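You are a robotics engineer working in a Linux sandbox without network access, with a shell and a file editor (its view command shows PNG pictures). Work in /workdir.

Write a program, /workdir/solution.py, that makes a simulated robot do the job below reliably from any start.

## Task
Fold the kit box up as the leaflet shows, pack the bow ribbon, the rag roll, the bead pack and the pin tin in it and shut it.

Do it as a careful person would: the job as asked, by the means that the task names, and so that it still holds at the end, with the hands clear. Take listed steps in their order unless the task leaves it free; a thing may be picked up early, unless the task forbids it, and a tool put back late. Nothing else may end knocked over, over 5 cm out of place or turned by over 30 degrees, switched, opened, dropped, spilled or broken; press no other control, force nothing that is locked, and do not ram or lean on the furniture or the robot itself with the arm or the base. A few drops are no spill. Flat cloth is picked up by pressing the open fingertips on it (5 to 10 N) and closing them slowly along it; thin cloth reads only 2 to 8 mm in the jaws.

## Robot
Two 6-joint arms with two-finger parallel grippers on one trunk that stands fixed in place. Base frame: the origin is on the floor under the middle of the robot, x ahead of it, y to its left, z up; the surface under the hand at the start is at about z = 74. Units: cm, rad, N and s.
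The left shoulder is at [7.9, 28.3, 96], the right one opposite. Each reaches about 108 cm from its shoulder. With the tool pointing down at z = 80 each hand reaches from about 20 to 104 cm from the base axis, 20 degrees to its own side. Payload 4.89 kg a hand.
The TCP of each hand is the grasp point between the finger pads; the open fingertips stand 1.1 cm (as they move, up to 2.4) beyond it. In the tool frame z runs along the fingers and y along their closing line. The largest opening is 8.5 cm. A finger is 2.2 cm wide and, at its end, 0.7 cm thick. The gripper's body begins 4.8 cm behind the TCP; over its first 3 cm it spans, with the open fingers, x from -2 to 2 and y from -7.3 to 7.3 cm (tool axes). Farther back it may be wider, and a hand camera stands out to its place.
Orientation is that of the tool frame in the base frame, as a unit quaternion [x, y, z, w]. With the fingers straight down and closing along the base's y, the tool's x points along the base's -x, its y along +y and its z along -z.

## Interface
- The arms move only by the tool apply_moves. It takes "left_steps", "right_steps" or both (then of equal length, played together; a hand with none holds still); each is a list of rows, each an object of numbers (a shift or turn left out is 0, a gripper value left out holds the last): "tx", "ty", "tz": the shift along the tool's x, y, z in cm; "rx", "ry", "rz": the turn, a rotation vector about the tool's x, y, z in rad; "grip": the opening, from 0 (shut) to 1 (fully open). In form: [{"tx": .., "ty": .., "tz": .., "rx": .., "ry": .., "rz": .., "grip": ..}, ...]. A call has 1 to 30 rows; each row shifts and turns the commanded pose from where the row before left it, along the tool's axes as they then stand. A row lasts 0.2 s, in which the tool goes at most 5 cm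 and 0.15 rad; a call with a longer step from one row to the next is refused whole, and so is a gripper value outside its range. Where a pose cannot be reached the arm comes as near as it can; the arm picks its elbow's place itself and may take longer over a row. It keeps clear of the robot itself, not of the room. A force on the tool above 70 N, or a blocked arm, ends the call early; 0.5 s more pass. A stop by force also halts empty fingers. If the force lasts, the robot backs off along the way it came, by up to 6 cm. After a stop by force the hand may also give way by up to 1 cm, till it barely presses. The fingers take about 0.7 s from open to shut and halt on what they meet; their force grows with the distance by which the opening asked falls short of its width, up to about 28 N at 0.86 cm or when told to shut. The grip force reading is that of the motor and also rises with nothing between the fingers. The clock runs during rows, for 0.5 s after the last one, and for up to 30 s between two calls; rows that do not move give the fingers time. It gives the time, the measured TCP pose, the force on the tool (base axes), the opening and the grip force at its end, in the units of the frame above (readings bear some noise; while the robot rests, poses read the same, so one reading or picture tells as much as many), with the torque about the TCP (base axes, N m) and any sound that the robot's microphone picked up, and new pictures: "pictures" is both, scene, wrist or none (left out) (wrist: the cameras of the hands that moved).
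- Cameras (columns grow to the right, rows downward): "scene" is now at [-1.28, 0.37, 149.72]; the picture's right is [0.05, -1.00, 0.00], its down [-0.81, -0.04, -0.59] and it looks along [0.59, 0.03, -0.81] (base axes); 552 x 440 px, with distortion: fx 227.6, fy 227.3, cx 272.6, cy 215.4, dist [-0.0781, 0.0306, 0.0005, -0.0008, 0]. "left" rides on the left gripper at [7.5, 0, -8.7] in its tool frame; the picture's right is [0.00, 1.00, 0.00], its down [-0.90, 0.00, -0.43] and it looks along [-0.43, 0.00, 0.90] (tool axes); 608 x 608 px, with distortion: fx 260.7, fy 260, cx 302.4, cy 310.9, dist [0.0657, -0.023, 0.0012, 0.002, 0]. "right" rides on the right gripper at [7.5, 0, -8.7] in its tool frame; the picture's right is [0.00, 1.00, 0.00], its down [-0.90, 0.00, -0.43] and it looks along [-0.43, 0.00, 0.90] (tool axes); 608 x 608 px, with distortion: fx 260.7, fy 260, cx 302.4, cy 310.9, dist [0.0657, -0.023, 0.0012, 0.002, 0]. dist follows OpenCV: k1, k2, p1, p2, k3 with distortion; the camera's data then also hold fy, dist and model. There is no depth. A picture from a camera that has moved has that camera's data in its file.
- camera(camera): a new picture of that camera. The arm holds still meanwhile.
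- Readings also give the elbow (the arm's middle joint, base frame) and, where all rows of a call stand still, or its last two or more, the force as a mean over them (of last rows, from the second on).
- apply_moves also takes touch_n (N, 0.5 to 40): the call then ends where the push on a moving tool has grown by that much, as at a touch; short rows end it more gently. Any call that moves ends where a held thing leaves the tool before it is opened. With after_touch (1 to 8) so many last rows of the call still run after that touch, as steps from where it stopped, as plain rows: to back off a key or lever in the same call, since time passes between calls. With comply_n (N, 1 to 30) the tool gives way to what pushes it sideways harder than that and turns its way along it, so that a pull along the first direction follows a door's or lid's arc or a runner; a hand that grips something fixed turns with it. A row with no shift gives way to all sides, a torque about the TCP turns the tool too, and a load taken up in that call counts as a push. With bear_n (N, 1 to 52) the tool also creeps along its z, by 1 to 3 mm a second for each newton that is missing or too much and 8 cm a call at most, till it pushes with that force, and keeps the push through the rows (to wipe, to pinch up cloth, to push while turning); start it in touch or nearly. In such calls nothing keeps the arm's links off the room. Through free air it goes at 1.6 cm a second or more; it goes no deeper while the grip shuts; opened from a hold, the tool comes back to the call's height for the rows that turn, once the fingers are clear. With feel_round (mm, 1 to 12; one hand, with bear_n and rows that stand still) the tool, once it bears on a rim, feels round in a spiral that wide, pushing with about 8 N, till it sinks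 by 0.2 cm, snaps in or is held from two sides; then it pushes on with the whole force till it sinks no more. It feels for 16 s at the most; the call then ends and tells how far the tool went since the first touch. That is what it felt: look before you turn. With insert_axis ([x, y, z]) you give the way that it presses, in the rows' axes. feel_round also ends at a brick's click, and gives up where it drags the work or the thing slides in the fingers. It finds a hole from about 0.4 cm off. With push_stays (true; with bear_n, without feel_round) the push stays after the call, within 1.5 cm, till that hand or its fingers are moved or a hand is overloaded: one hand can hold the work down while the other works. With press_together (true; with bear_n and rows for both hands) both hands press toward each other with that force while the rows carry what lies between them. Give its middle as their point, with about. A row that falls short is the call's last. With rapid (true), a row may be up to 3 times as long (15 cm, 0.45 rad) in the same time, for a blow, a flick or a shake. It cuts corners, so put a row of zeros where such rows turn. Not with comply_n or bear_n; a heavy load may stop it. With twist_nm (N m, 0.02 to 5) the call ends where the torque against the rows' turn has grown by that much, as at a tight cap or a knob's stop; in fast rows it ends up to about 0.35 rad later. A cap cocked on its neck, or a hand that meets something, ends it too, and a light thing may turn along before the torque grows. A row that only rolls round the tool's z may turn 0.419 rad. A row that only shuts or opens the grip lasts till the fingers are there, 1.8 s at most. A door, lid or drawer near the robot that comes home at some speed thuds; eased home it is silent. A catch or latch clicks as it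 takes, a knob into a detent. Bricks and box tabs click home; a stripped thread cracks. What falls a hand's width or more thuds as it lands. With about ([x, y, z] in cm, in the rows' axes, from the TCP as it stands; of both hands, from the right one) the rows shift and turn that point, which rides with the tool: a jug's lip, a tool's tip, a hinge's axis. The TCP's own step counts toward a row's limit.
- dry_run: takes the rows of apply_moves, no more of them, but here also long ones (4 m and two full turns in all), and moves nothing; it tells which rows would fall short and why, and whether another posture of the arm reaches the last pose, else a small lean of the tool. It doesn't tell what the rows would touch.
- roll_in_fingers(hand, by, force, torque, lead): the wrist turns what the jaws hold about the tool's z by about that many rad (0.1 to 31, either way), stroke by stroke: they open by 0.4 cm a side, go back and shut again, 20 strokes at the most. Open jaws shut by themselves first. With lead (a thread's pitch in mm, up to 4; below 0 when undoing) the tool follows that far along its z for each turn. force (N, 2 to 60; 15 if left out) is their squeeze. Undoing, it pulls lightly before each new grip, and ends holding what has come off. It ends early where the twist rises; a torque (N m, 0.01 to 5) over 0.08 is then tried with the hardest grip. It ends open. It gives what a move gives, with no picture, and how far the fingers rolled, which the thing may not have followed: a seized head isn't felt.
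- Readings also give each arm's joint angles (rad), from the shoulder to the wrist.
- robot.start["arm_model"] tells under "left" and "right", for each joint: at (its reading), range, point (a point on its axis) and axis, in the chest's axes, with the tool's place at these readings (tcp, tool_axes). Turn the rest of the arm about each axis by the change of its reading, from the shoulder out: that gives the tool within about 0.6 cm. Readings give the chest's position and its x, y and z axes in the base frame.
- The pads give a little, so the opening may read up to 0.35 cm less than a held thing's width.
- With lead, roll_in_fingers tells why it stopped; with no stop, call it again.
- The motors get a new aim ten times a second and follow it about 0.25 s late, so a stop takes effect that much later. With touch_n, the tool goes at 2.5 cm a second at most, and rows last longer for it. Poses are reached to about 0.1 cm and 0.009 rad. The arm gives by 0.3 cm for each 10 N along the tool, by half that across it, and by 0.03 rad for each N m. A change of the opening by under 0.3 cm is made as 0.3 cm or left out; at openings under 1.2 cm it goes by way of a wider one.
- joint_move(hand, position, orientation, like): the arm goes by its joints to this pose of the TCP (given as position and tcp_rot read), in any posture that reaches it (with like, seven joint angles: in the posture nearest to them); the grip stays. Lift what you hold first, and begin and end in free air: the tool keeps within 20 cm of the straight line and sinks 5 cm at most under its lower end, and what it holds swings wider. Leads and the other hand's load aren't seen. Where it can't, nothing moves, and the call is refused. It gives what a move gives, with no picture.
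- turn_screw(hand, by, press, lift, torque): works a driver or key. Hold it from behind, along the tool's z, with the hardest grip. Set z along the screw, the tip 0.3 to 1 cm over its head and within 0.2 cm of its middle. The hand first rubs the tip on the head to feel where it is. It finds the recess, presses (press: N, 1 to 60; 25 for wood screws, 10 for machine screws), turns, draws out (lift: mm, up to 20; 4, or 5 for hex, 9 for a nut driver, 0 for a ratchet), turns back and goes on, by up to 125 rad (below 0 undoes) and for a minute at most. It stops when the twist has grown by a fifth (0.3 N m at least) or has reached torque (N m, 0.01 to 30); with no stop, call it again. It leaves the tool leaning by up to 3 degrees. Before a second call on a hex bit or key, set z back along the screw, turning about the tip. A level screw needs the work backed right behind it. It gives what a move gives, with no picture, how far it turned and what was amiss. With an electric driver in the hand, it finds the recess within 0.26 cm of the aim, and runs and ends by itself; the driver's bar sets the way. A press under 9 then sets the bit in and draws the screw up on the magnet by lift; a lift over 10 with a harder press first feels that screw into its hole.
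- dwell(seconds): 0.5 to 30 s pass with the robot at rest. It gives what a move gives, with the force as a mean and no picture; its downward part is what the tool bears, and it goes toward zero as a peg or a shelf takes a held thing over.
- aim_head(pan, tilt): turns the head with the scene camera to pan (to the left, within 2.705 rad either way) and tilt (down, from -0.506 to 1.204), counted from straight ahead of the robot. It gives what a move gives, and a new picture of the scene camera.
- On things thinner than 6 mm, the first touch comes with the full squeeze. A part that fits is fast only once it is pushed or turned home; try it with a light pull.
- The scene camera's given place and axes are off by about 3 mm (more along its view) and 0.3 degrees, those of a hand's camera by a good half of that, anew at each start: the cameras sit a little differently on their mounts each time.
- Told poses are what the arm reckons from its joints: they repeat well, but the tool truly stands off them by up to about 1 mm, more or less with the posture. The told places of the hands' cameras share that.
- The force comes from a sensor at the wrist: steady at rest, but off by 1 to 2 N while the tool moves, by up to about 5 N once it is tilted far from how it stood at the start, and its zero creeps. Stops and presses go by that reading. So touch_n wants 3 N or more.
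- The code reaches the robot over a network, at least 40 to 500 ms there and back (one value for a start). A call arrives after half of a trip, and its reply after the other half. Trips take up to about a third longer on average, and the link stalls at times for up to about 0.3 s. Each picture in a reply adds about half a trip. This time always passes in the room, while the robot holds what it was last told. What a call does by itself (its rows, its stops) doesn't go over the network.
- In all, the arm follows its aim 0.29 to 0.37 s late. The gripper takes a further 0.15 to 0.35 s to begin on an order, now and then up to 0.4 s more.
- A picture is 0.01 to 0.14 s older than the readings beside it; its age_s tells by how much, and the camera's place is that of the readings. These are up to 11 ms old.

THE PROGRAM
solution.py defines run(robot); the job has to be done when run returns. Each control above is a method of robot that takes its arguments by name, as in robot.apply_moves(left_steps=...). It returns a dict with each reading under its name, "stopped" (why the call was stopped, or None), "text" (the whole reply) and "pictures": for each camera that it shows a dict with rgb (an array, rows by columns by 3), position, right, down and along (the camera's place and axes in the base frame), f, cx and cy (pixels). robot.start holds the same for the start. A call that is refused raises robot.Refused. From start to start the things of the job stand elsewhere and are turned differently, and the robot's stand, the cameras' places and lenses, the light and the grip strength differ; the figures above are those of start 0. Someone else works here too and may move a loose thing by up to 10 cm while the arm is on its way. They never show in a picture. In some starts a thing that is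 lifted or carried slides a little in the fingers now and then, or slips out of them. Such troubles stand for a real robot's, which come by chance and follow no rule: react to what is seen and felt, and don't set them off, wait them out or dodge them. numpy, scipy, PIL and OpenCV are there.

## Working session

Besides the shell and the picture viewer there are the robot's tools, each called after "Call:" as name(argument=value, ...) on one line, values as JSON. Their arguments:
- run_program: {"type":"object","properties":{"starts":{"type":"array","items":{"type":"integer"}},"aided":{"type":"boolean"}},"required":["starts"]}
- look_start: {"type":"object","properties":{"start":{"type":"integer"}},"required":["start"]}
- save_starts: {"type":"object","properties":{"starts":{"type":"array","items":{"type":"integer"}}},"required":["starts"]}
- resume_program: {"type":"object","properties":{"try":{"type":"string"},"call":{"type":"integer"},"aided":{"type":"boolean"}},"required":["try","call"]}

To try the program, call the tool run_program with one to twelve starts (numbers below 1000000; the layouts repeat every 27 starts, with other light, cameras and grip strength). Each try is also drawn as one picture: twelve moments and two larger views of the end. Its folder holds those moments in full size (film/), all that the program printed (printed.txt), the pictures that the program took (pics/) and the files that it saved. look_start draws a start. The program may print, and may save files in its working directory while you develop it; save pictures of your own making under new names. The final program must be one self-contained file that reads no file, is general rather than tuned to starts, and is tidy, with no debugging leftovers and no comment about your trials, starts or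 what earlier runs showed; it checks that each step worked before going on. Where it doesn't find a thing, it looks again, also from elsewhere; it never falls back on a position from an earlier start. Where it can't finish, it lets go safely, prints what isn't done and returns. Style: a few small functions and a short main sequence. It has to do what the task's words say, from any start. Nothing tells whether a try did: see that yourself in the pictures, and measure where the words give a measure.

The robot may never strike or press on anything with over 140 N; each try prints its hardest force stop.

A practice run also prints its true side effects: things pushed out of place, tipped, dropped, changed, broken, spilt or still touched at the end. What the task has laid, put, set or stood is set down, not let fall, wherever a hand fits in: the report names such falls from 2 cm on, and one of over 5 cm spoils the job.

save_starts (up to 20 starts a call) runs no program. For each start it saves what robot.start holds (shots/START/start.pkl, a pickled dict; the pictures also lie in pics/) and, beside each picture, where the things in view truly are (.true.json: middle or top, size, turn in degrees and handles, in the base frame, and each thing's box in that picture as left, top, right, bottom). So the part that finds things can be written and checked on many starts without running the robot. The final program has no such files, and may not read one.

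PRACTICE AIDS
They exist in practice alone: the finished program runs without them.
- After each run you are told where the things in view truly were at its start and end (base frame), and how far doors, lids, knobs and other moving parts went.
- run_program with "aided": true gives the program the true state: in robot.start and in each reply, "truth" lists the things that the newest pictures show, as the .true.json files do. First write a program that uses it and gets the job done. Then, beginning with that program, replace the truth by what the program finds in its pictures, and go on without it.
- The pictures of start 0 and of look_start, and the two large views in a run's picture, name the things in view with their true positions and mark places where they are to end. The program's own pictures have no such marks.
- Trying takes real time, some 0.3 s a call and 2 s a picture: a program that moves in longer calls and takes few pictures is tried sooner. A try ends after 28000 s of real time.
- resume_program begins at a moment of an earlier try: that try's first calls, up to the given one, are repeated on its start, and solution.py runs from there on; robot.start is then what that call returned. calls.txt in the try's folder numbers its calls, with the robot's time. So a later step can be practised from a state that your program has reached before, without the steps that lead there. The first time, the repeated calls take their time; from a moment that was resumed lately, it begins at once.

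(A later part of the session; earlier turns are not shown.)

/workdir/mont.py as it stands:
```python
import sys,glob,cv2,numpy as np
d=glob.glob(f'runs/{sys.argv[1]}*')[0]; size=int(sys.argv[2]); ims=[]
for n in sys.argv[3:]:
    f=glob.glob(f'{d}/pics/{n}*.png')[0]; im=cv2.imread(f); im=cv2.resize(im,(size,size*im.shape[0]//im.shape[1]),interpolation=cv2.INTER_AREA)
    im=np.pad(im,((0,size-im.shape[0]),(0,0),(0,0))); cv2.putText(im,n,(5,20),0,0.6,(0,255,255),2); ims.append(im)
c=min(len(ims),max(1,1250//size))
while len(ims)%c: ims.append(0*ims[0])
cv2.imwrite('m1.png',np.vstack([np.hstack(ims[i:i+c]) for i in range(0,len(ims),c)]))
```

```bash
cd /workdir; grep -v '^\[[0-9]*\]    ! \(left\|right\) [a-z_]* [0-9]* stops so far' runs/080_start1/printed.txt | cut -c1-200; ls runs/080_start1 runs/080_start1/pics | head -30
```

```text
[69]         moved (array([ 0.7, -0.6]), np.float64(-1.2)) 
[75] fold_up right room 0.4 cost 1.6
[77]    ! force right fold_up 795 [-2.1  3.8 27.7]
[92]        ls=8 moved (array([0.1, 0. ]), np.float64(0.0)) 
[96] fold_up right room 0.5 cost 1.6
[113]        ls=14 moved (array([0.2, 0. ]), np.float64(0.1)) 
[117] fold_up right room 0.7 cost 1.6
[134]        ls=18 moved (array([0.3, 0.1]), np.float64(0.3)) 
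[138] fold_up right room 0.8 cost 1.6
[155]        ls=22 moved (array([0.2, 0.1]), np.float64(0.1)) 
[159] fold_up right room 0.7 cost 1.6
[172]    ! right fold_up 805 right hand out of reach, approached as far as the arm can: row 16 (row 16: the arm would meet the robot's body; short by 0.4 cm and 0.052 rad)
[204]    ! right fold_up 808 right hand out of reach, approached as far as the arm can: row 1 (row 1: the arm would meet the robot's body; short by 0.7 cm and 0.07 rad)
[217]        ls=85 moved (array([0.3, 0. ]), np.float64(0.5)) 
[226] fold_up right room 0.7 cost 1.1
[244]        rs=9 moved (array([ 0.1, -0. ]), np.float64(0.2)) 
[250] fold_up right room 0.7 cost 1.1
[268]        rs=16 moved (array([ 0.1, -0. ]), np.float64(0.1)) 
[274] fold_up right room 0.6 cost 1.1
[292]        rs=21 moved (array([-0.1,  0. ]), np.float64(-0.0)) 
[298] fold_up right room 0.8 cost 1.1
[358]        rs=88 rfe=-13 rbe=-13 moved (array([-0., -0.]), np.float64(-0.0)) 
[375] fold_ear right room 2.1 cost 1.0
[420]        lfe=94 moved (array([0.1, 0.1]), np.float64(-0.2)) 
[430] fold_ear right room 2.3 cost 0.0
[485]        rfe=91 moved (array([-0.1, -0. ]), np.float64(0.2)) 
[500] fold_ear right room 2.5 cost 0.0
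[551]        lbe=94 moved (array([-0.1, -0.2]), np.float64(0.1)) 
[568] fold_ear right room 2.5 cost 0.0
[619]        rbe=91 moved (array([ 0.3, -0.3]), np.float64(0.0)) 
[629] tip_over right room 1.9 cost 0.3
[681]        fr=50 moved (array([-0.2,  0.3]), np.float64(-0.3)) 
[690] roll_in right room 2.5 cost 0.0
[750]    ! right roll_in 969 heard: click, click | stops so far: 3, the hardest at 70 N
[760]        fr=90 to=92 in=87 ls=90 lfe=90 moved (array([ 0.1, -0. ]), np.float64(0.0)) 
[766] fold_up right room 2.5 cost 0.0
[783]        lw=12 moved (array([ 0.1, -0. ]), np.float64(-0.2)) 
[787] fold_up right room 2.5 cost 0.0
[804]        lw=21 moved (array([ 0.1, -0. ]), np.float64(-0.3)) 
[808] fold_up right room 2.4 cost 0.0
[825]        lw=28 moved (array([ 0.2, -0. ]), np.float64(-0.4)) 
[829] fold_up right room 2.0 cost 0.0
[855]        lw=79 moved (array([0.1, 0. ]), np.float64(0.1)) 
[859] fold_up right room 2.0 cost 0.0
[878]        lw=94 moved (array([ 0.4, -0.3]), np.float64(-2.5)) 
[878] slide [0. 0.] 12
[904]         moved (array([0. , 0.1]), np.float64(-0.5)) 
[904]    short by [0.  0.1] 0
[914] fold_up right room 2.0 cost 0.0
[933]        rw=12 moved (array([-0.1, -0.1]), np.float64(0.1)) 
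[938] fold_up right room 2.1 cost 0.0
[957]        rw=20 moved (array([-0.1, -0. ]), np.float64(0.2)) 
[963] fold_up right room 2.3 cost 0.0
[981]        rw=27 moved (array([-0.1, -0. ]), np.float64(0.3)) 
[987] fold_up right room 2.5 cost 0.0
[1014]        rw=80 moved (array([ 0.1, -0. ]), np.float64(0.1)) 
[1020] fold_up right room 2.5 cost 0.0
[1041]        rw=94 moved (array([-0.2, -0.1]), np.float64(1.7)) 
[1051] fold_up right room 2.5 cost 0.0
[1068]        fl=12 moved (array([-0., -0.]), np.float64(0.1)) 
[1071] fold_up right room 2.5 cost 0.0
[1088]        fl=20 moved (array([ 0. , -0.1]), np.float64(-0.1)) 
[1091] fold_up right room 2.5 cost 0.0
[1109]        fl=27 moved (array([ 0. , -0.2]), np.float64(0.0)) 
[1112] fold_up right room 2.5 cost 0.0
[1137]        fl=71 moved (array([ 0., -0.]), np.float64(0.1)) 
[1148] tip_over right room 2.5 cost 0.0
[1198]        ba=34 moved (array([0.1, 0. ]), np.float64(0.2)) 
[1212] slide [0. 2.] 0
[1238]         moved (array([-0.1,  0.1]), np.float64(-0.0)) 
[1238]    short by [-0.1  0.1] 0
[1334] raise_lid right room 2.5 cost 0.5
[1354]        ba=41 li=19 moved (array([0.1, 0.2]), np.float64(0.6)) 
[1369] shut_lid left room 1.7 cost 0.0
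[1377]         moved (array([ 0., -0.]), np.float64(-0.1)) 
[1397]        ba=48 li=37 fl=72 lbe=90 moved (array([-0.4, -4.6]), np.float64(-0.2)) 
[1404] shut_lid left room 1.9 cost 0.0
[1410]        ba=85 li=65 lbe=94 moved (array([-0., -0.]), np.float64(0.1)) 
[1484]        li=93 fl=86 moved (array([-0. ,  0.1]), np.float64(-0.3)) 
runs/080_start1:
calls.txt
film
film.png
pics
printed.txt
record.pkl
solution.py

runs/080_start1/pics:
000_left.json
000_left.png
000_right.json
000_right.png
000_scene.json
000_scene.png
007_scene.json
007_scene.png
008_scene.json
008_scene.png
014_left.json
014_left.png
017_left.json
017_left.png
019_left.json
019_left.png
022_right.json
022_right.png
028_right.json
028_right.png
```

View /workdir/runs/080_start1/film.png

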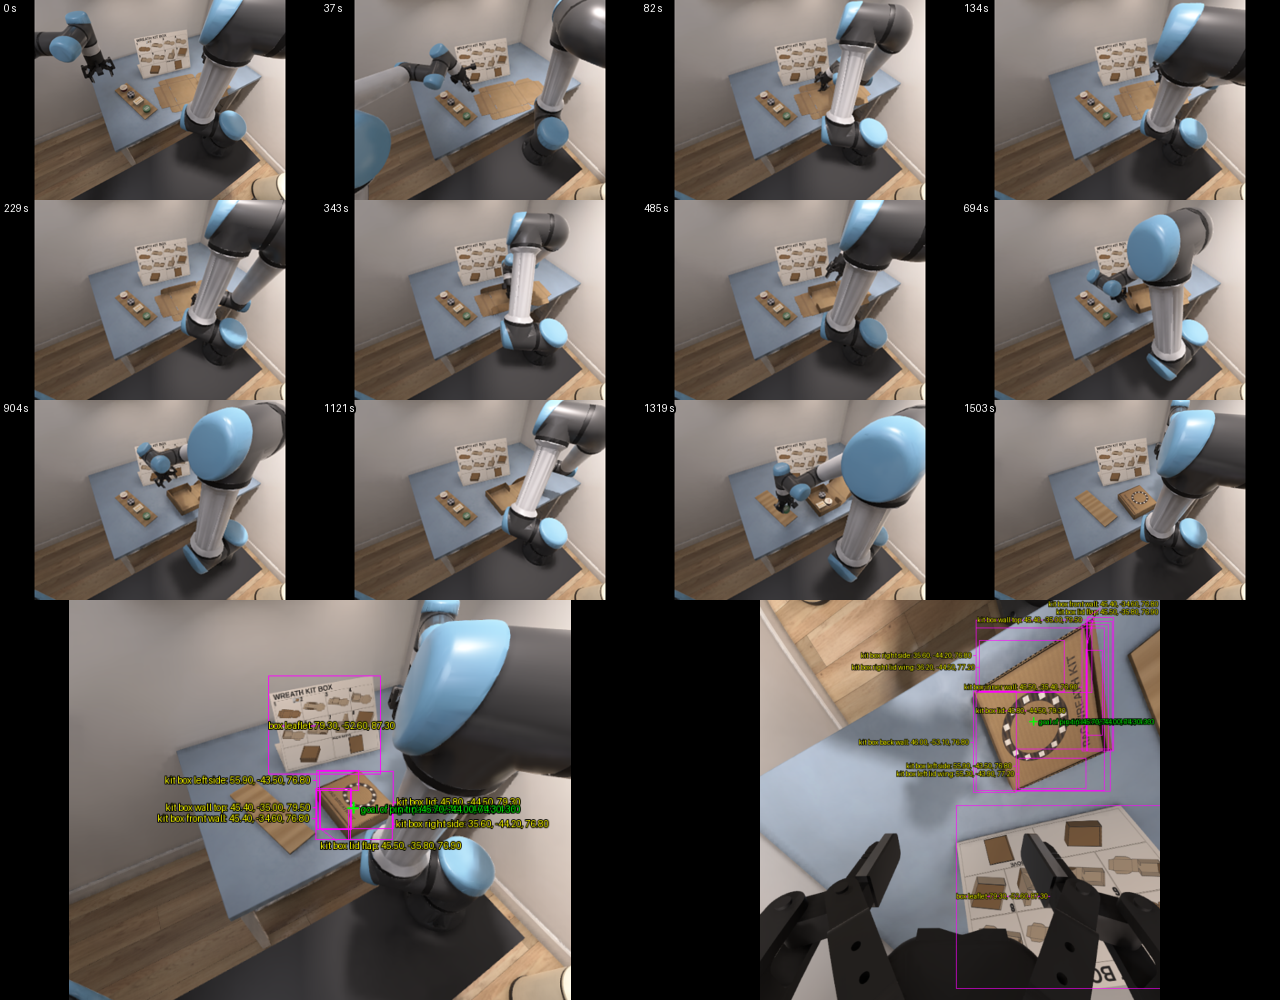

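```bash
cd /workdir && grep -n 'stops so far' runs/080_start1/printed.txt | awk -F'stops so far' '{k=$2; if (k!=p) print $0; p=k}' | cut -c1-330; ls -l --time-style=full-iso runs/080_start1/ runs/080_start14/ | cut -c25-; sed -n 1,30p runs/080_start14/printed.txt | cut -c1-160; ls -l --time-style=full-iso runs/080_start1/pics | sed -n '2p;10p;100p;$p'
```

```text
16:[229]    ! right fold_up 795 stops so far: 1, the hardest at 70 N | stopped in row 6 (right hand): the force on the tool passed its limit at 70 N (the readings are from after the stop); the commanded pose is now the measured one
17:[234]    ! right fold_up 796 stops so far: 1, the hardest at 70 N
24:[253]    ! right fold_up 795 stops so far: 2, the hardest at 70 N | stopped in row 6 (right hand): the force on the tool passed its limit at 70 N (the readings are from after the stop); the commanded pose is now the measured one
25:[258]    ! right fold_up 796 stops so far: 2, the hardest at 70 N
32:[277]    ! right fold_up 795 stops so far: 3, the hardest at 70 N | stopped in row 6 (right hand): the force on the tool passed its limit at 70 N (the readings are from after the stop); the commanded pose is now the measured one
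33:[282]    ! right fold_up 796 stops so far: 3, the hardest at 70 N
181:[917]    ! right fold_up 795 stops so far: 4, the hardest at 70 N | stopped in row 6 (right hand): the force on the tool passed its limit at 70 N (the readings are from after the stop); the commanded pose is now the measured one
182:[921]    ! right fold_up 796 stops so far: 4, the hardest at 70 N
197:[966]    ! right fold_up 795 stops so far: 5, the hardest at 70 N | stopped in row 6 (right hand): the force on the tool passed its limit at 70 N (the readings are from after the stop); the commanded pose is now the measured one
198:[970]    ! right fold_up 796 stops so far: 5, the hardest at 70 N


   10695 1970-01-01 00:00:00.000000000 +0000 calls.txt
    4096 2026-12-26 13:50:59.700341725 +0000 film
 1181419 1970-01-01 00:00:00.000000000 +0000 film.png
   12288 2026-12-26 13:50:07.837539155 +0000 pics
   22543 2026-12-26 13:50:16.065228391 +0000 printed.txt
  686362 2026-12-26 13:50:07.876344052 +0000 record.pkl
   61361 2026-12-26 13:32:40.939530452 +0000 solution.py



    9877 1970-01-01 00:00:00.000000000 +0000 calls.txt
    4096 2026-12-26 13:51:20.456340793 +0000 film
 1179926 1970-01-01 00:00:00.000000000 +0000 film.png
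   12288 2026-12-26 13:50:38.419621663 +0000 pics
    3486 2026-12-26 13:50:38.460342679 +0000 printed.txt
  604667 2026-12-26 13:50:38.460342679 +0000 record.pkl
   61361 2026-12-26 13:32:39.557088781 +0000 solution.py
[65]         moved (array([0.2, 0.6]), np.float64(1.1)) 
[74] fold_up right room 2.4 cost 0.8
[95]        ls=8 moved (array([-0.1,  0. ]), np.float64(-0.3)) 
[102] fold_up right room 2.4 cost 0.8
[121]        ls=14 moved (array([0.9, 0.2]), np.float64(1.1)) 
[127] fold_up right room 2.1 cost 0.3
[146]        ls=19 moved (array([0.2, 0. ]), np.float64(0.1)) 
[152] fold_up right room 2.1 cost 0.3
[214]        ls=87 lfe=-9 lbe=-9 moved (array([0.1, 0. ]), np.float64(-0.1)) 
[214] slide [2. 4.] 0
[242]         moved (array([0.8, 0.2]), np.float64(-1.2)) 
[242]    short by [0.4 0.7] 1
[259] fold_up left room 1.3 cost 0.0
[280]        rs=11 moved (array([-0.1,  0. ]), np.float64(-0.1)) 
[286] fold_up left room 1.4 cost 0.0
[307]        rs=19 moved (array([-0.2, -0. ]), np.float64(-0.2)) 
[313] fold_up left room 1.6 cost 0.0
[376]        rs=87 rfe=-10 rbe=-11 moved (array([ 0.2, -0.1]), np.float64(0.1)) 
[392] fold_ear left room 2.5 cost 0.0
[448]        lfe=92 moved (array([0.1, 0.1]), np.float64(0.4)) 
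[460] fold_ear right room 2.1 cost 0.0
[517]        rfe=93 moved (array([-0.,  0.]), np.float64(0.0)) 
[517] slide [-2.  0.] -6
[542]         moved (array([-0.7,  1. ]), np.float64(5.6)) 
[542]    short by [-1.1  0.3] -6
[563] fold_ear right room 1.0 cost 0.0
[619]        lbe=94 moved (array([0., 0.]), np.float64(-0.1)) 
[641] fold_ear right room 2.5 cost 0.0
[693]        rbe=93 moved (array([0. , 0.1]), np.float64(-0.2)) 
[700] tip_over right room 2.5 cost 0.0
-rw-r--r-- 1 agent agent    271 1970-01-01 00:00:00.000000000 +0000 000_left.json
-rw-r--r-- 1 agent agent    276 1970-01-01 00:00:00.000000000 +0000 008_scene.json
-rw-r--r-- 1 agent agent    275 1970-01-01 00:00:00.000000000 +0000 217_right.json
-rw-r--r-- 1 agent agent 442470 1970-01-01 00:00:00.000000000 +0000 525_left.png
```

```bash
cd /workdir && awk -F'[][]' '$2>=1366 && $2<=1412' runs/080_start1/printed.txt | cut -c1-300; grep -n '13[6-9][0-9]\.[0-9]\|140[0-9]\.[0-9]' runs/080_start1/calls.txt; sed -n 1052,1072p solution.py; ls runs/080_start1/pics | tail -24 | grep png
```

```text
[1369]    ! left travel 538 stops so far: 5, the hardest at 70 N
[1369] shut_lid left room 1.7 cost 0.0
[1377]    ! right shut_lid 1056 stops so far: 5, the hardest at 70 N
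[1377]         moved (array([ 0., -0.]), np.float64(-0.1)) 
[1381]    ! left shut_lid 1059 stops so far: 5, the hardest at 70 N
[1383]    ! right shut_lid 1060 stops so far: 5, the hardest at 70 N
[1387]    ! left shut_lid 1061 stops so far: 5, the hardest at 70 N
[1389]    ! left shut_lid 1062 stops so far: 5, the hardest at 70 N
[1393]    ! left move 1201 stops so far: 5, the hardest at 70 N
[1393]    ! left shut_lid 1068 stops so far: 5, the hardest at 70 N
[1395]    ! right shut_lid 1069 stops so far: 5, the hardest at 70 N
[1397]    ! left travel 538 stops so far: 5, the hardest at 70 N
[1397]        ba=48 li=37 fl=72 lbe=90 moved (array([-0.4, -4.6]), np.float64(-0.2)) 
[1401]    ! right travel 538 stops so far: 5, the hardest at 70 N
[1404]    ! left travel 538 stops so far: 5, the hardest at 70 N
[1404] shut_lid left room 1.9 cost 0.0
[1410]    ! right shut_lid 1056 stops so far: 5, the hardest at 70 N
[1410]        ba=85 li=65 lbe=94 moved (array([-0., -0.]), np.float64(0.1)) 
431:431 1366.3 s apply_moves
432:432 1368.6 s apply_moves
433:433 1368.9 s camera
434:434 1375.9 s apply_moves
435:435 1377.0 s apply_moves
436:436 1377.3 s camera
437:437 1377.7 s camera
438:438 1380.8 s apply_moves
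439:439 1383.1 s apply_moves
440:440 1386.7 s apply_moves
441:441 1389.3 s apply_moves
442:442 1391.6 s apply_moves
443:443 1393.3 s apply_moves
444:444 1395.2 s apply_moves
445:445 1397.3 s apply_moves
446:446 1397.6 s camera
447:447 1398.1 s camera
448:448 1401.4 s apply_moves
449:449 1403.5 s apply_moves
450:450 1403.8 s camera
    """One hand pushes the lid over and then backs the box; the other tucks the flap in and presses the lid down."""
    for _ in range(3):
        _, _, hand, (_, (above, *_, clear), (tuck, down)), (_, (_, first, _, stop), push) = approach(cell, closing(cell.angles))
        rear = OTHER[hand]
        cell.work(rear, [first] + push)
        cell.angles.update(back=90, lid=58)
        measure(cell, [cell.view(hand), cell.view(rear)], {})
        cell.work(hand, tuck[:8], step=2)
        cell.work(rear, [shifted(stop, Y + 4 * Z), shifted(stop, Y), stop], step=2)
        cell.work(hand, tuck[8:22])
        if cell.work(hand, tuck[22:] + down[:-4], touch_n=10):
            cell.work(hand, down[-4:])
            cell.wait(30)
            cell.work(hand, [raised(down[-1], 1)], step=0.2)
            cell.work(hand, [clear], step=1)
        else:
            cell.work(hand, [above], step=1)
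        cell.work(rear, [shifted(stop, Y), shifted(stop, 8 * Y + Z)], step=2)
        look(cell, hand, lid=90, flap=89)
        if cell.angles['back'] + cell.angles['lid'] > 175:
            return
481_right.png
483_right.png
487_left.png
490_left.png
491_right.png
501_left.png
502_left.png
505_left.png
507_left.png
508_right.png
523_left.png
525_left.png
```

```bash
cd /workdir && cp -r runs/080_start1 runs/080b_start1 && python3 mont.py 080b 415 481 483 487 490 491 501 502 505 507 && rm -r runs/080b_start1
```

```text
(no output)
```

View /workdir/m1.png

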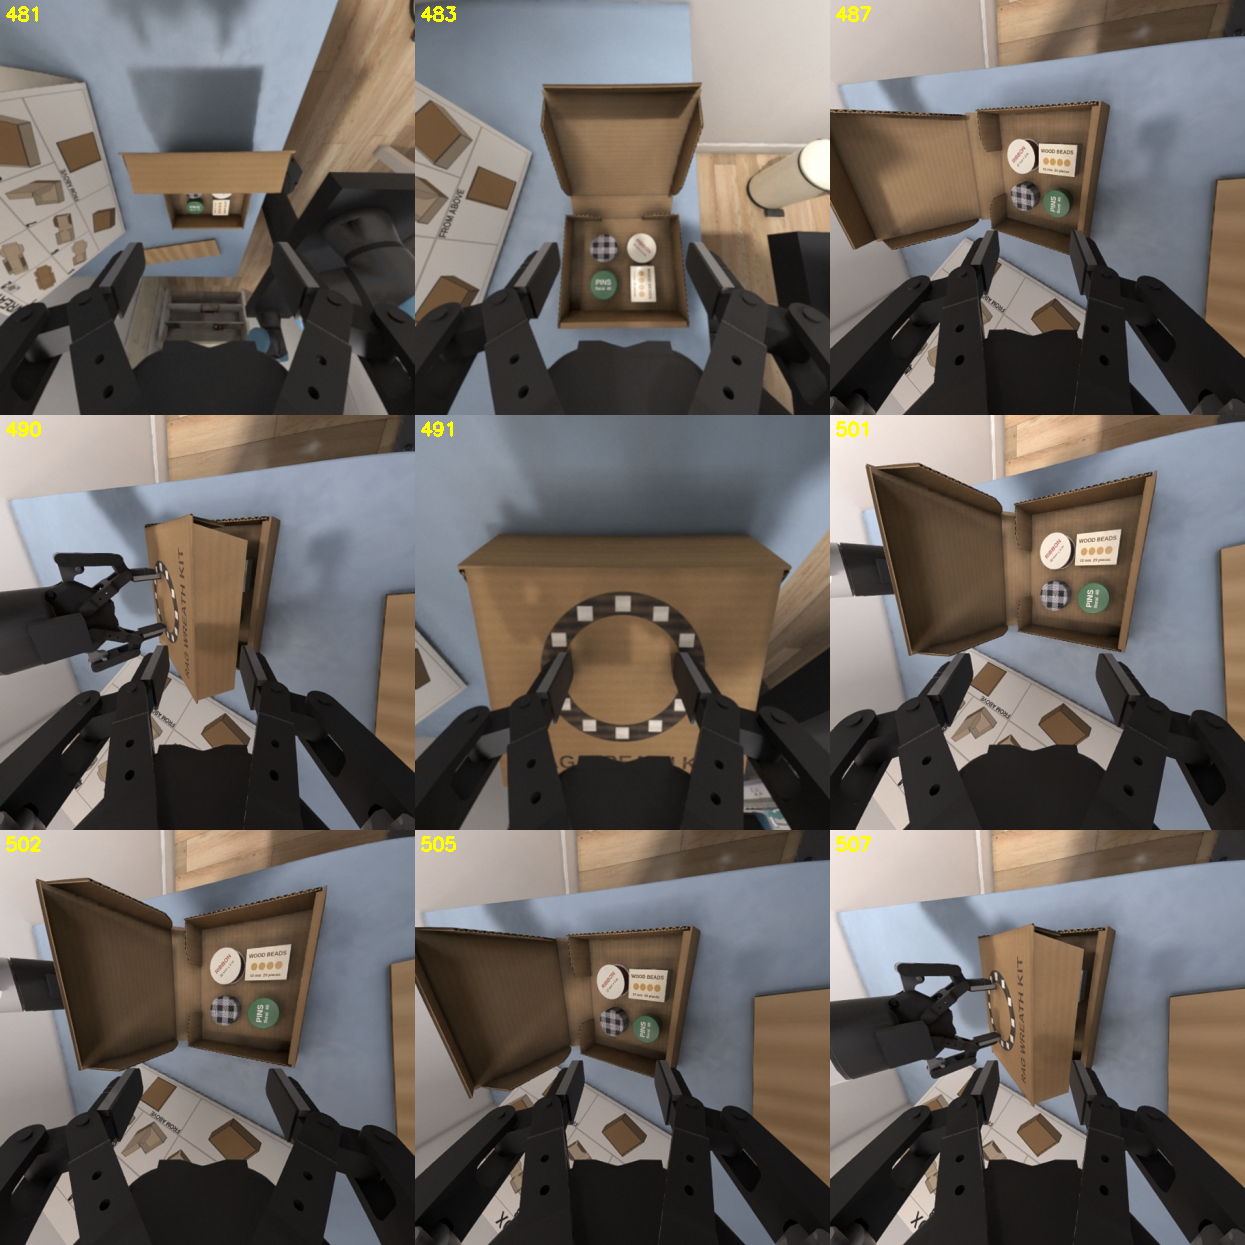

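Call:
run_program(starts=[27,29,30,31,32,33,34,36,38,43,45,46], aided=true)

```text
start 27: the program ran to its end; ended at 1497 s after 505 calls; force stops 0; side effects: none; picture: runs/081_start27/film.png
truly, at the start (base frame, cm): kit box middle [75.0, -6.9, 74.1], turned -140.0 degrees; bow ribbon middle [57.6, 25.5, 76.1], turned 156.0 degrees; kit box inside top [75.1, -7.0, 74.3], turned -140.0 degrees; rag roll middle [54.2, 17.7, 76.2], turned 156.0 degrees; bead pack middle [50.8, 10.2, 76.1], turned 156.0 degrees; pin tin middle [47.4, 2.7, 76.0], turned 156.0 degrees; goods board middle [52.5, 14.1, 74.4], turned 156.0 degrees; kit box inner wall middle [63.7, 6.7, 74.1], turned to -0.0 degrees (shut 90.0, open 0.0); kit box right side middle [65.2, -15.1, 74.1], turned to 0.0 degrees (shut 90.0, open 0.0); kit box right front ear middle [57.7, -6.1, 74.1], turned to -0.0 degrees (shut 90.0, open 0.0); kit box wall top middle [65.5, 4.5, 74.1], turned to -0.0 degrees (shut 90.0, open 0.0); kit box front wall middle [67.5, 2.2, 74.1], turned to -0.0 degrees (shut 90.0, open 0.0); kit box left front ear middle [77.3, 10.3, 74.1], turned to -0.0 degrees (shut 90.0, open 0.0); kit box right back ear middle [72.7, -24.1, 74.1], turned to 0.0 degrees (shut 90.0, open 0.0); kit box back wall middle [82.6, -16.0, 74.1], turned to -0.0 degrees (shut 90.0, open 0.0); kit box left side middle [84.9, 1.3, 74.1], turned to 0.0 degrees (shut 90.0, open 0.0)
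truly, at the end (base frame, cm): 
truly, parts that move: kit box inner wall turns from 90 (shut) to 0 (open) degrees: -0 at the start, -0 to 109.3 on the way, 91.5 at the end; kit box right side turns from 90 (shut) to 0 (open) degrees: 0 at the start, 0 to 147.3 on the way, 89.5 at the end; kit box right front ear turns from 90 (shut) to 0 (open) degrees: -0 at the start, -27.1 to 157.4 on the way, 89.6 at the end; kit box wall top turns from 90 (shut) to 0 (open) degrees: -0 at the start, -0 to 93.9 on the way, 87.7 at the end; kit box front wall turns from 90 (shut) to 0 (open) degrees: -0 at the start, -1.7 to 90.5 on the way, 89.5 at the end; kit box left front ear turns from 90 (shut) to 0 (open) degrees: -0 at the start, -27.8 to 156.3 on the way, 89.6 at the end; kit box right back ear turns from 90 (shut) to 0 (open) degrees: 0 at the start, -27.5 to 157.2 on the way, 90.6 at the end; kit box back wall turns from 90 (shut) to 0 (open) degrees: -0 at the start, -1.4 to 90.5 on the way, 87.7 at the end

start 29: the program ran to its end; ended at 1642 s after 506 calls; force stops 0; side effects: none; picture: runs/081_start29/film.png
truly, at the start (base frame, cm): kit box middle [72.4, -25.8, 74.1], turned -124.0 degrees; bow ribbon middle [65.7, 14.5, 76.1], turned 142.0 degrees; kit box inside top [72.5, -25.8, 74.3], turned -124.0 degrees; rag roll middle [60.5, 7.8, 76.2], turned 142.0 degrees; bead pack middle [55.4, 1.3, 76.1], turned 142.0 degrees; pin tin middle [50.3, -5.2, 76.0], turned 142.0 degrees; kit box right side middle [65.2, -36.4, 74.1], turned to -0.0 degrees (shut 90.0, open 0.0); kit box right back ear middle [75.0, -42.9, 74.1], turned to 0.0 degrees (shut 90.0, open 0.0); kit box right front ear middle [55.5, -29.8, 74.1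], turned to -0.0 degrees (shut 90.0, open 0.0); goods board middle [58.0, 4.6, 74.4], turned 142.0 degrees; kit box back wall middle [82.2, -32.4, 74.1], turned to -0.0 degrees (shut 90.0, open 0.0); kit box front wall middle [62.6, -19.1, 74.1], turned to -0.0 degrees (shut 90.0, open 0.0); kit box wall top middle [60.1, -17.5, 74.1], turned to -0.0 degrees (shut 90.0, open 0.0); kit box right lid wing middle [85.3, -48.6, 74.1], turned to 0.0 degrees (shut 90.0, open 0.0); kit box inner wall middle [57.7, -15.8, 74.1], turned to -0.0 degrees (shut 90.0, open 0.0); kit box left front ear middle [69.8, -8.6, 74.1], turned to -0.0 degrees (shut 90.0, open 0.0)
truly, at the end (base frame, cm): kit box middle [69.4, -20.8, 74.1], turned -123.0 degrees
truly, parts that move: kit box right side turns from 90 (shut) to 0 (open) degrees: -0 at the start, -0 to 147.3 on the way, 89.2 at the end; kit box right back ear turns from 90 (shut) to 0 (open) degrees: 0 at the start, -27.8 to 157.7 on the way, 90.8 at the end; kit box right front ear turns from 90 (shut) to 0 (open) degrees: -0 at the start, -27.4 to 156.8 on the way, 89.6 at the end; kit box back wall turns from 90 (shut) to 0 (open) degrees: -0 at the start, -1.9 to 90.5 on the way, 87.6 at the end; kit box front wall turns from 90 (shut) to 0 (open) degrees: -0 at the start, -2.4 to 90.5 on the way, 89.5 at the end; kit box wall top turns from 90 (shut) to 0 (open) degrees: -0 at the start, -0.4 to 89 on the way, 86.4 at the end; kit box right lid wing turns from 90 (shut) to 0 (open) degrees: 0 at the start, 0 to 168 on the way, 93 at the end; kit box inner wall turns from 90 (shut) to 0 (open) degrees: -0 at the start, -0.6 to 108.5 on the way, 92.8 at the end

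start 30: the program ran to its end; ended at 1310 s after 376 calls; force stops 0; side effects: none; picture: runs/081_start30/film.png
truly, at the start (base frame, cm): kit box middle [75.6, -17.0, 74.1], turned -137.0 degrees; bow ribbon middle [47.7, 0.0, 76.1], turned -53.0 degrees; kit box inside top [75.8, -17.1, 74.3], turned -137.0 degrees; rag roll middle [54.5, 5.1, 76.2], turned -53.0 degrees; bead pack middle [61.1, 10.0, 76.1], turned -53.0 degrees; pin tin middle [67.7, 14.9, 76.0], turned -53.0 degrees; kit box right front ear middle [58.3, -17.1, 74.1], turned to -0.0 degrees (shut 90.0, open 0.0); goods board middle [57.7, 7.5, 74.4], turned -53.0 degrees; kit box right side middle [66.3, -25.7, 74.1], turned to 0.0 degrees (shut 90.0, open 0.0); kit box front wall middle [67.6, -8.3, 74.1], turned to -0.0 degrees (shut 90.0, open 0.0); kit box wall top middle [65.5, -6.1, 74.1], turned to -0.0 degrees (shut 90.0, open 0.0); kit box inner wall middle [63.5, -4.0, 74.1], turned to -0.0 degrees (shut 90.0, open 0.0); kit box right back ear middle [74.3, -34.3, 74.1], turned to 0.0 degrees (shut 90.0, open 0.0); kit box back wall middle [83.7, -25.6, 74.1], turned to -0.0 degrees (shut 90.0, open 0.0); kit box left front ear middle [77.0, 0.4, 74.1], turned to -0.0 degrees (shut 90.0, open 0.0); kit box left side middle [85.0, -8.2, 74.1], turned to 0.0 degrees (shut 90.0, open 0.0)
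truly, at the end (base frame, cm): kit box middle [70.4, -18.1, 74.2], turned -142.0 degrees; bow ribbon middle [47.7, 0.0, 76.1], turned -53.0 degrees; kit box inside top [70.5, -18.2, 74.3], turned -142.0 degrees; rag roll middle [54.5, 5.1, 76.2], turned -53.0 degrees; bead pack middle [61.1, 10.0, 76.1], turned -53.0 degrees; pin tin middle [67.7, 14.9, 76.0], turned -53.0 degrees
truly, parts that move: kit box right front ear turns from 90 (shut) to 0 (open) degrees: -0 at the start, -22.5 to 157.5 on the way, 89.6 at the end; kit box right side turns from 90 (shut) to 0 (open) degrees: 0 at the start, 0 to 145.7 on the way, 89.1 at the end; kit box front wall turns from 90 (shut) to 0 (open) degrees: -0 at the start, -1.5 to 90.8 on the way, 89.5 at the end; kit box wall top turns from 90 (shut) to 0 (open) degrees: -0 at the start, -0.4 to 92 on the way, 86.5 at the end; kit box inner wall turns from 90 (shut) to 0 (open) degrees: -0 at the start, -0 to 109.2 on the way, 92.8 at the end; kit box right back ear turns from 90 (shut) to 0 (open) degrees: 0 at the start, -22.8 to 157.5 on the way, 92.6 at the end; kit box back wall turns from 90 (shut) to 0 (open) degrees: -0 at the start, -1.8 to 0.5 on the way, -0 at the end; kit box left front ear turns from 90 (shut) to 0 (open) degrees: -0 at the start, -21.9 to 157 on the way, 89.6 at the end
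Stopped because the left wing does not stand. Not done: raise the left wing, raise the right wing, bend the flap, raise the back wall, pack the goods, raise the lid, shut the lid

start 31: the program ran to its end; ended at 1510 s after 485 calls; force stops 0; side effects: none; picture: runs/081_start31/film.png
truly, at the start (base frame, cm): kit box middle [40.0, -56.5, 74.1], turned 175.0 degrees; bow ribbon middle [67.8, -13.4, 76.1], turned 114.0 degrees; kit box inside top [40.0, -56.6, 74.3], turned 175.0 degrees; rag roll middle [60.0, -16.8, 76.2], turned 114.0 degrees; bead pack middle [52.5, -20.1, 76.1], turned 114.0 degrees; pin tin middle [44.8, -23.4, 76.0], turned 114.0 degrees; kit box left side middle [52.8, -57.6, 74.1], turned to 0.0 degrees (shut 90.0, open 0.0); kit box left front ear middle [53.8, -45.9, 74.1], turned to -0.0 degrees (shut 90.0, open 0.0); kit box front wall middle [41.1, -44.7, 74.1], turned to -0.0 degrees (shut 90.0, open 0.0); goods board middle [56.3, -18.4, 74.4], turned 114.0 degrees; kit box left back ear middle [51.7, -69.3, 74.1], turned to 0.0 degrees (shut 90.0, open 0.0); kit box back wall middle [38.9, -68.2, 74.1], turned to -0.0 degrees (shut 90.0, open 0.0); kit box wall top middle [41.3, -41.7, 74.1], turned to -0.0 degrees (shut 90.0, open 0.0); kit box inner wall middle [41.6, -38.8, 74.1], turned to -0.0 degrees (shut 90.0, open 0.0); kit box right side middle [27.2, -55.3, 74.1], turned to 0.0 degrees (shut 90.0, open 0.0); kit box right front ear middle [28.3, -43.6, 74.1], turned to -0.0 degrees (shut 90.0, open 0.0)
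truly, at the end (base frame, cm): kit box inside top [43.9, -48.6, 74.3], turned 173.0 degrees; bead pack middle [55.1, -19.2, 76.1], turned 115.0 degrees; kit box lid middle [43.8, -49.1, 79.4], turned to 92.8 degrees (shut 90.0, open 0.0); kit box back wall middle [42.8, -57.6, 76.8], turned to 87.8 degrees (shut 90.0, open 0.0); kit box left lid wing middle [53.4, -49.9, 77.3], turned to 92.5 degrees (shut 90.0, open 0.0); kit box left side middle [54.0, -49.6, 76.8], turned to 89.6 degrees (shut 90.0, open 0.0); kit box right lid wing middle [34.3, -47.6, 77.3], turned to 91.5 degrees (shut 90.0, open 0.0); kit box wall top middle [45.0, -39.6, 79.5], turned to 89.2 degrees (shut 90.0, open 0.0); kit box right side middle [33.8, -47.2, 76.8], turned to 89.6 degrees (shut 90.0, open 0.0); kit box lid flap middle [44.9, -40.4, 77.0], turned to 87.0 degrees (shut 90.0, open 0.0); kit box inner wall middle [44.9, -40.0, 76.9], turned to 90.0 degrees (shut 90.0, open 0.0); kit box front wall middle [45.0, -39.3, 76.8], turned to 89.5 degrees (shut 90.0, open 0.0); box leaflet middle [81.4, -57.3, 87.3], turned -85.0 degrees
truly, parts that move: kit box left side turns from 90 (shut) to 0 (open) degrees: 0 at the start, 0 to 146.6 on the way, 89.6 at the end; kit box left front ear turns from 90 (shut) to 0 (open) degrees: -0 at the start, -25.3 to 157.2 on the way, 89.6 at the end; kit box front wall turns from 90 (shut) to 0 (open) degrees: -0 at the start, -3.5 to 90.6 on the way, 89.5 at the end; kit box left back ear turns from 90 (shut) to 0 (open) degrees: 0 at the start, -25.6 to 157.7 on the way, 91.4 at the end; kit box back wall turns from 90 (shut) to 0 (open) degrees: -0 at the start, -1.8 to 90.5 on the way, 87.8 at the end; kit box wall top turns from 90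 (shut) to 0 (open) degrees: -0 at the start, -0.5 to 92 on the way, 89.2 at the end; kit box inner wall turns from 90 (shut) to 0 (open) degrees: -0 at the start, -0 to 109.5 on the way, 90 at the end; kit box right side turns from 90 (shut) to 0 (open) degrees: 0 at the start, 0 to 147.2 on the way, 89.6 at the end

start 32: the program ran to its end; ended at 1710 s after 513 calls; force stops 0; side effects: none; picture: runs/081_start32/film.png
truly, at the start (base frame, cm): kit box middle [34.8, -53.3, 74.1], turned -171.0 degrees; bow ribbon middle [26.6, -23.5, 76.1], turned -87.0 degrees; kit box inside top [34.8, -53.5, 74.3], turned -171.0 degrees; rag roll middle [35.1, -23.0, 76.2], turned -87.0 degrees; bead pack middle [43.3, -22.5, 76.1], turned -87.0 degrees; pin tin middle [51.6, -22.0, 76.0], turned -87.0 degrees; kit box left back ear middle [49.3, -62.9, 74.1], turned to 0.0 degrees (shut 90.0, open 0.0); kit box left side middle [47.4, -51.3, 74.1], turned to 0.0 degrees (shut 90.0, open 0.0); box leaflet middle [73.6, -53.7, 87.3], turned -100.0 degrees; kit box back wall middle [36.7, -65.0, 74.1], turned to -0.0 degrees (shut 90.0, open 0.0); kit box left lid wing middle [50.2, -74.6, 74.1], turned to 0.0 degrees (shut 90.0, open 0.0); kit box left front ear middle [45.6, -39.7, 74.1], turned to -0.0 degrees (shut 90.0, open 0.0); kit box lid middle [38.5, -76.2, 74.1], turned to 0.0 degrees (shut 90.0, open 0.0); goods board middle [39.1, -22.7, 74.4], turned -87.0 degrees; kit box front wall middle [32.9, -41.7, 74.1], turned to -0.0 degrees (shut 90.0, open 0.0); kit box wall top middle [32.4, -38.7, 74.1], turned to -0.0 degrees (shut 90.0, open 0.0)
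truly, at the end (base frame, cm): kit box inside top [37.8, -40.1, 74.3], turned 176.0 degrees; kit box back wall middle [37.2, -49.2, 76.8], turned to 87.7 degrees (shut 90.0, open 0.0); kit box lid middle [37.7, -40.6, 79.6], turned to 91.1 degrees (shut 90.0, open 0.0); kit box left lid wing middle [47.3, -40.9, 77.6], turned to 94.5 degrees (shut 90.0, open 0.0); kit box left side middle [47.9, -40.6, 76.8], turned to 89.3 degrees (shut 90.0, open 0.0); box leaflet middle [73.6, -53.7, 87.3], turned -100.0 degrees; kit box right lid wing middle [28.1, -39.6, 77.6], turned to 92.1 degrees (shut 90.0, open 0.0); kit box wall top middle [38.4, -31.1, 79.5], turned to 87.9 degrees (shut 90.0, open 0.0); kit box right side middle [27.6, -39.3, 76.8], turned to 89.3 degrees (shut 90.0, open 0.0); kit box lid flap middle [38.3, -31.9, 77.6], turned to 88.5 degrees (shut 90.0, open 0.0); kit box inner wall middle [38.3, -31.5, 76.9], turned to 91.4 degrees (shut 90.0, open 0.0); kit box front wall middle [38.4, -30.8, 76.8], turned to 89.5 degrees (shut 90.0, open 0.0)
truly, parts that move: kit box left back ear turns from 90 (shut) to 0 (open) degrees: 0 at the start, -19 to 156.9 on the way, 91.5 at the end; kit box left side turns from 90 (shut) to 0 (open) degrees: 0 at the start, 0 to 144.2 on the way, 89.3 at the end; kit box back wall turns from 90 (shut) to 0 (open) degrees: -0 at the start, -1.5 to 90.5 on the way, 87.7 at the end; kit box left lid wing turns from 90 (shut) to 0 (open) degrees: 0 at the start, 0 to 170.2 on the way, 94.5 at the end; kit box left front ear turns from 90 (shut) to 0 (open) degrees: -0 at the start, -18.7 to 156.9 on the way, 89.6 at the end; kit box lid turns from 90 (shut) to 0 (open) degrees: 0 at the start, -1.3 to 91.5 on the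 way, 91.1 at the end; kit box front wall turns from 90 (shut) to 0 (open) degrees: -0 at the start, -3 to 90.8 on the way, 89.5 at the end; kit box wall top turns from 90 (shut) to 0 (open) degrees: -0 at the start, -0.5 to 90.9 on the way, 87.9 at the end

start 33: the program ran to its end; ended at 180 s after 66 calls; force stops 0; side effects: none; picture: runs/081_start33/film.png
truly, at the start (base frame, cm): kit box middle [43.6, -53.3, 74.1], turned 157.0 degrees; bow ribbon middle [72.8, -27.5, 76.1], turned 77.0 degrees; kit box inside top [43.6, -53.5, 74.3], turned 157.0 degrees; rag roll middle [64.6, -25.6, 76.2], turned 77.0 degrees; bead pack middle [56.6, -23.8, 76.1], turned 77.0 degrees; pin tin middle [48.5, -22.0, 76.0], turned 77.0 degrees; kit box back wall middle [39.1, -64.3, 74.1], turned to -0.0 degrees (shut 90.0, open 0.0); kit box left back ear middle [50.9, -69.1, 74.1], turned to 0.0 degrees (shut 90.0, open 0.0); kit box lid middle [34.7, -74.7, 74.1], turned to 0.0 degrees (shut 90.0, open 0.0); kit box left lid wing middle [45.4, -79.6, 74.1], turned to 0.0 degrees (shut 90.0, open 0.0); kit box left side middle [55.5, -58.3, 74.1], turned to 0.0 degrees (shut 90.0, open 0.0); kit box right back ear middle [27.3, -59.2, 74.1], turned to 0.0 degrees (shut 90.0, open 0.0); kit box right lid wing middle [23.7, -70.4, 74.1], turned to 0.0 degrees (shut 90.0, open 0.0); kit box right side middle [31.8, -48.4, 74.1], turned to 0.0 degrees (shut 90.0, open 0.0); goods board middle [60.7, -24.8, 74.4], turned 77.0 degrees; kit box lid flap middle [30.5, -84.7, 74.1], turned to 0.0 degrees (shut 90.0, open 0.0)
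truly, at the end (base frame, cm): kit box middle [41.0, -49.3, 74.1], turned 153.0 degrees; bow ribbon middle [72.8, -27.5, 76.1], turned 77.0 degrees; kit box inside top [40.9, -49.4, 74.3], turned 153.0 degrees; rag roll middle [64.6, -25.6, 76.2], turned 77.0 degrees; bead pack middle [56.6, -23.8, 76.1], turned 77.0 degrees; pin tin middle [48.5, -22.0, 76.0], turned 77.0 degrees; kit box left back ear middle [47.2, -65.5, 74.2], turned to 0.3 degrees (shut 90.0, open 0.0); kit box left side middle [52.5, -55.0, 74.2], turned to 0.3 degrees (shut 90.0, open 0.0); kit box back wall middle [35.7, -59.9, 74.2], turned to 0.0 degrees (shut 90.0, open 0.0); kit box left lid wing middle [41.1, -75.5, 74.2], turned to 0.0 degrees (shut 90.0, open 0.0); box leaflet middle [74.4, -59.8, 87.3], turned -92.0 degrees; kit box lid middle [30.7, -70.0, 74.2], turned to -0.0 degrees (shut 90.0, open 0.0); kit box left front ear middle [57.7, -44.5, 74.2], turned to 0.3 degrees (shut 90.0, open 0.0); kit box front wall middle [46.3, -38.7, 74.2], turned to 0.3 degrees (shut 90.0, open 0.0); kit box right back ear middle [24.3, -54.1, 74.2], turned to 0.6 degrees (shut 90.0, open 0.0); kit box right side middle [29.5, -43.5, 74.2], turned to 0.3 degrees (shut 90.0, open 0.0)
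truly, parts that move: kit box back wall turns from 90 (shut) to 0 (open) degrees: -0 at the start, -0 to -0 on the way, 0 at the end; kit box left back ear turns from 90 (shut) to 0 (open) degrees: 0 at the start, 0 to 0.3 on the way, 0.3 at the end; kit box lid turns from 90 (shut) to 0 (open) degrees: 0 at the start, 0 to 0 on the way, -0 at the end; kit box left lid wing turns from 90 (shut) to 0 (open) degrees: 0 at the start, 0 to 0 on the way, 0 at the end; kit box left side turns from 90 (shut) to 0 (open) degrees: 0 at the start, 0 to 0.3 on the way, 0.3 at the end; kit box right back ear turns from 90 (shut) to 0 (open) degrees: 0 at the start, 0 to 0.6 on the way, 0.6 at the end; kit box right lid wing turns from 90 (shut) to 0 (open) degrees: 0 at the start, 0 to 0 on the way, 0 at the end; kit box right side turns from 90 (shut) to 0 (open) degrees: 0 at the start, 0 to 0.3 on the way, 0.3 at the end
Stopped because there is no room for the hands. Not done: raise the left side, raise the right side, turn the left front ear in, turn the right front ear in, turn the left back ear in, turn the right back ear in, raise the front wall, lock the front wall, raise the left wing, raise the right wing, bend the flap, raise the back wall, pack the goods, raise the lid, shut the lid

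start 34: the program ran to its end; ended at 1860 s after 603 calls; force stops 1, the hardest at 70 N; side effects: none; picture: runs/081_start34/film.png
truly, at the start (base frame, cm): kit box middle [34.6, -58.5, 74.1], turned -174.0 degrees; bow ribbon middle [28.7, -23.3, 76.1], turned -95.0 degrees; kit box inside top [34.6, -58.6, 74.3], turned -174.0 degrees; rag roll middle [37.1, -24.0, 76.2], turned -95.0 degrees; bead pack middle [45.3, -24.7, 76.1], turned -95.0 degrees; pin tin middle [53.6, -25.4, 76.0], turned -95.0 degrees; kit box left side middle [47.4, -57.2, 74.1], turned to 0.0 degrees (shut 90.0, open 0.0); kit box front wall middle [33.5, -46.7, 74.1], turned to -0.0 degrees (shut 90.0, open 0.0); kit box left front ear middle [46.2, -45.5, 74.1], turned to -0.0 degrees (shut 90.0, open 0.0); kit box wall top middle [33.2, -43.7, 74.1], turned to -0.0 degrees (shut 90.0, open 0.0); kit box back wall middle [35.8, -70.2, 74.1], turned to -0.0 degrees (shut 90.0, open 0.0); goods board middle [41.1, -24.4, 74.4], turned -95.0 degrees; kit box left back ear middle [48.5, -68.9, 74.1], turned to 0.0 degrees (shut 90.0, open 0.0); kit box inner wall middle [32.9, -40.8, 74.1], turned to -0.0 degrees (shut 90.0, open 0.0); kit box right side middle [21.9, -59.7, 74.1], turned to 0.0 degrees (shut 90.0, open 0.0); kit box right front ear middle [20.8, -48.0, 74.1], turned to -0.0 degrees (shut 90.0, open 0.0)
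truly, at the end (base frame, cm): kit box middle [44.7, -61.2, 74.1], turned 168.0 degrees; bow ribbon middle [28.7, -22.1, 76.1], turned -93.0 degrees; kit box inside top [44.6, -61.3, 74.3], turned 168.0 degrees; rag roll middle [37.1, -22.6, 76.2], turned -94.0 degrees; bead pack middle [45.3, -23.1, 76.1], turned -94.0 degrees; pin tin middle [53.6, -23.7, 76.0], turned -94.0 degrees; kit box wall top middle [46.5, -52.5, 79.5], turned to 88.7 degrees (shut 90.0, open 0.0); kit box inner wall middle [46.4, -52.9, 76.9], turned to 90.5 degrees (shut 90.0, open 0.0); kit box front wall middle [46.5, -52.2, 76.8], turned to 89.5 degrees (shut 90.0, open 0.0); kit box left side middle [54.6, -63.3, 76.8], turned to 89.6 degrees (shut 90.0, open 0.0); kit box left front ear middle [53.6, -54.0, 76.8], turned to 89.6 degrees (shut 90.0, open 0.0); kit box right side middle [34.7, -59.1, 76.8], turned to 89.1 degrees (shut 90.0, open 0.0); kit box right front ear middle [39.4, -51.0, 76.8], turned to 89.6 degrees (shut 90.0, open 0.0); kit box left back ear middle [49.9, -71.3, 76.8], turned to 89.9 degrees (shut 90.0, open 0.0); kit box right back ear middle [35.8, -68.3, 76.8], turned to 91.4 degrees (shut 90.0, open 0.0); kit box back wall middle [42.3, -72.7, 74.4], turned to 6.4 degrees (shut 90.0, open 0.0)
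truly, parts that move: kit box left side turns from 90 (shut) to 0 (open) degrees: 0 at the start, 0 to 147.2 on the way, 89.6 at the end; kit box front wall turns from 90 (shut) to 0 (open) degrees: -0 at the start, -3.7 to 91.1 on the way, 89.5 at the end; kit box left front ear turns from 90 (shut) to 0 (open) degrees: -0 at the start, -26.8 to 157.3 on the way, 89.6 at the end; kit box wall top turns from 90 (shut) to 0 (open) degrees: -0 at the start, -0.4 to 92.4 on the way, 88.7 at the end; kit box back wall turns from 90 (shut) to 0 (open) degrees: -0 at the start, -2.9 to 20.8 on the way, 6.4 at the end; kit box left back ear turns from 90 (shut) to 0 (open) degrees: 0 at the start, -27.2 to 156.7 on the way, 89.9 at the end; kit box inner wall turns from 90 (shut) to 0 (open) degrees: -0 at the start, -0 to 108.9 on the way, 90.5 at the end; kit box right side turns from 90 (shut) to 0 (open) degrees: 0 at the start, 0 to 145.8 on the way, 89.1 at the end
Stopped because the back wall does not rise. Not done: raise the back wall, pack the goods, raise the lid, shut the lid

start 36: the program ran to its end; ended at 559 s after 170 calls; force stops 0; side effects: none; picture: runs/081_start36/film.png
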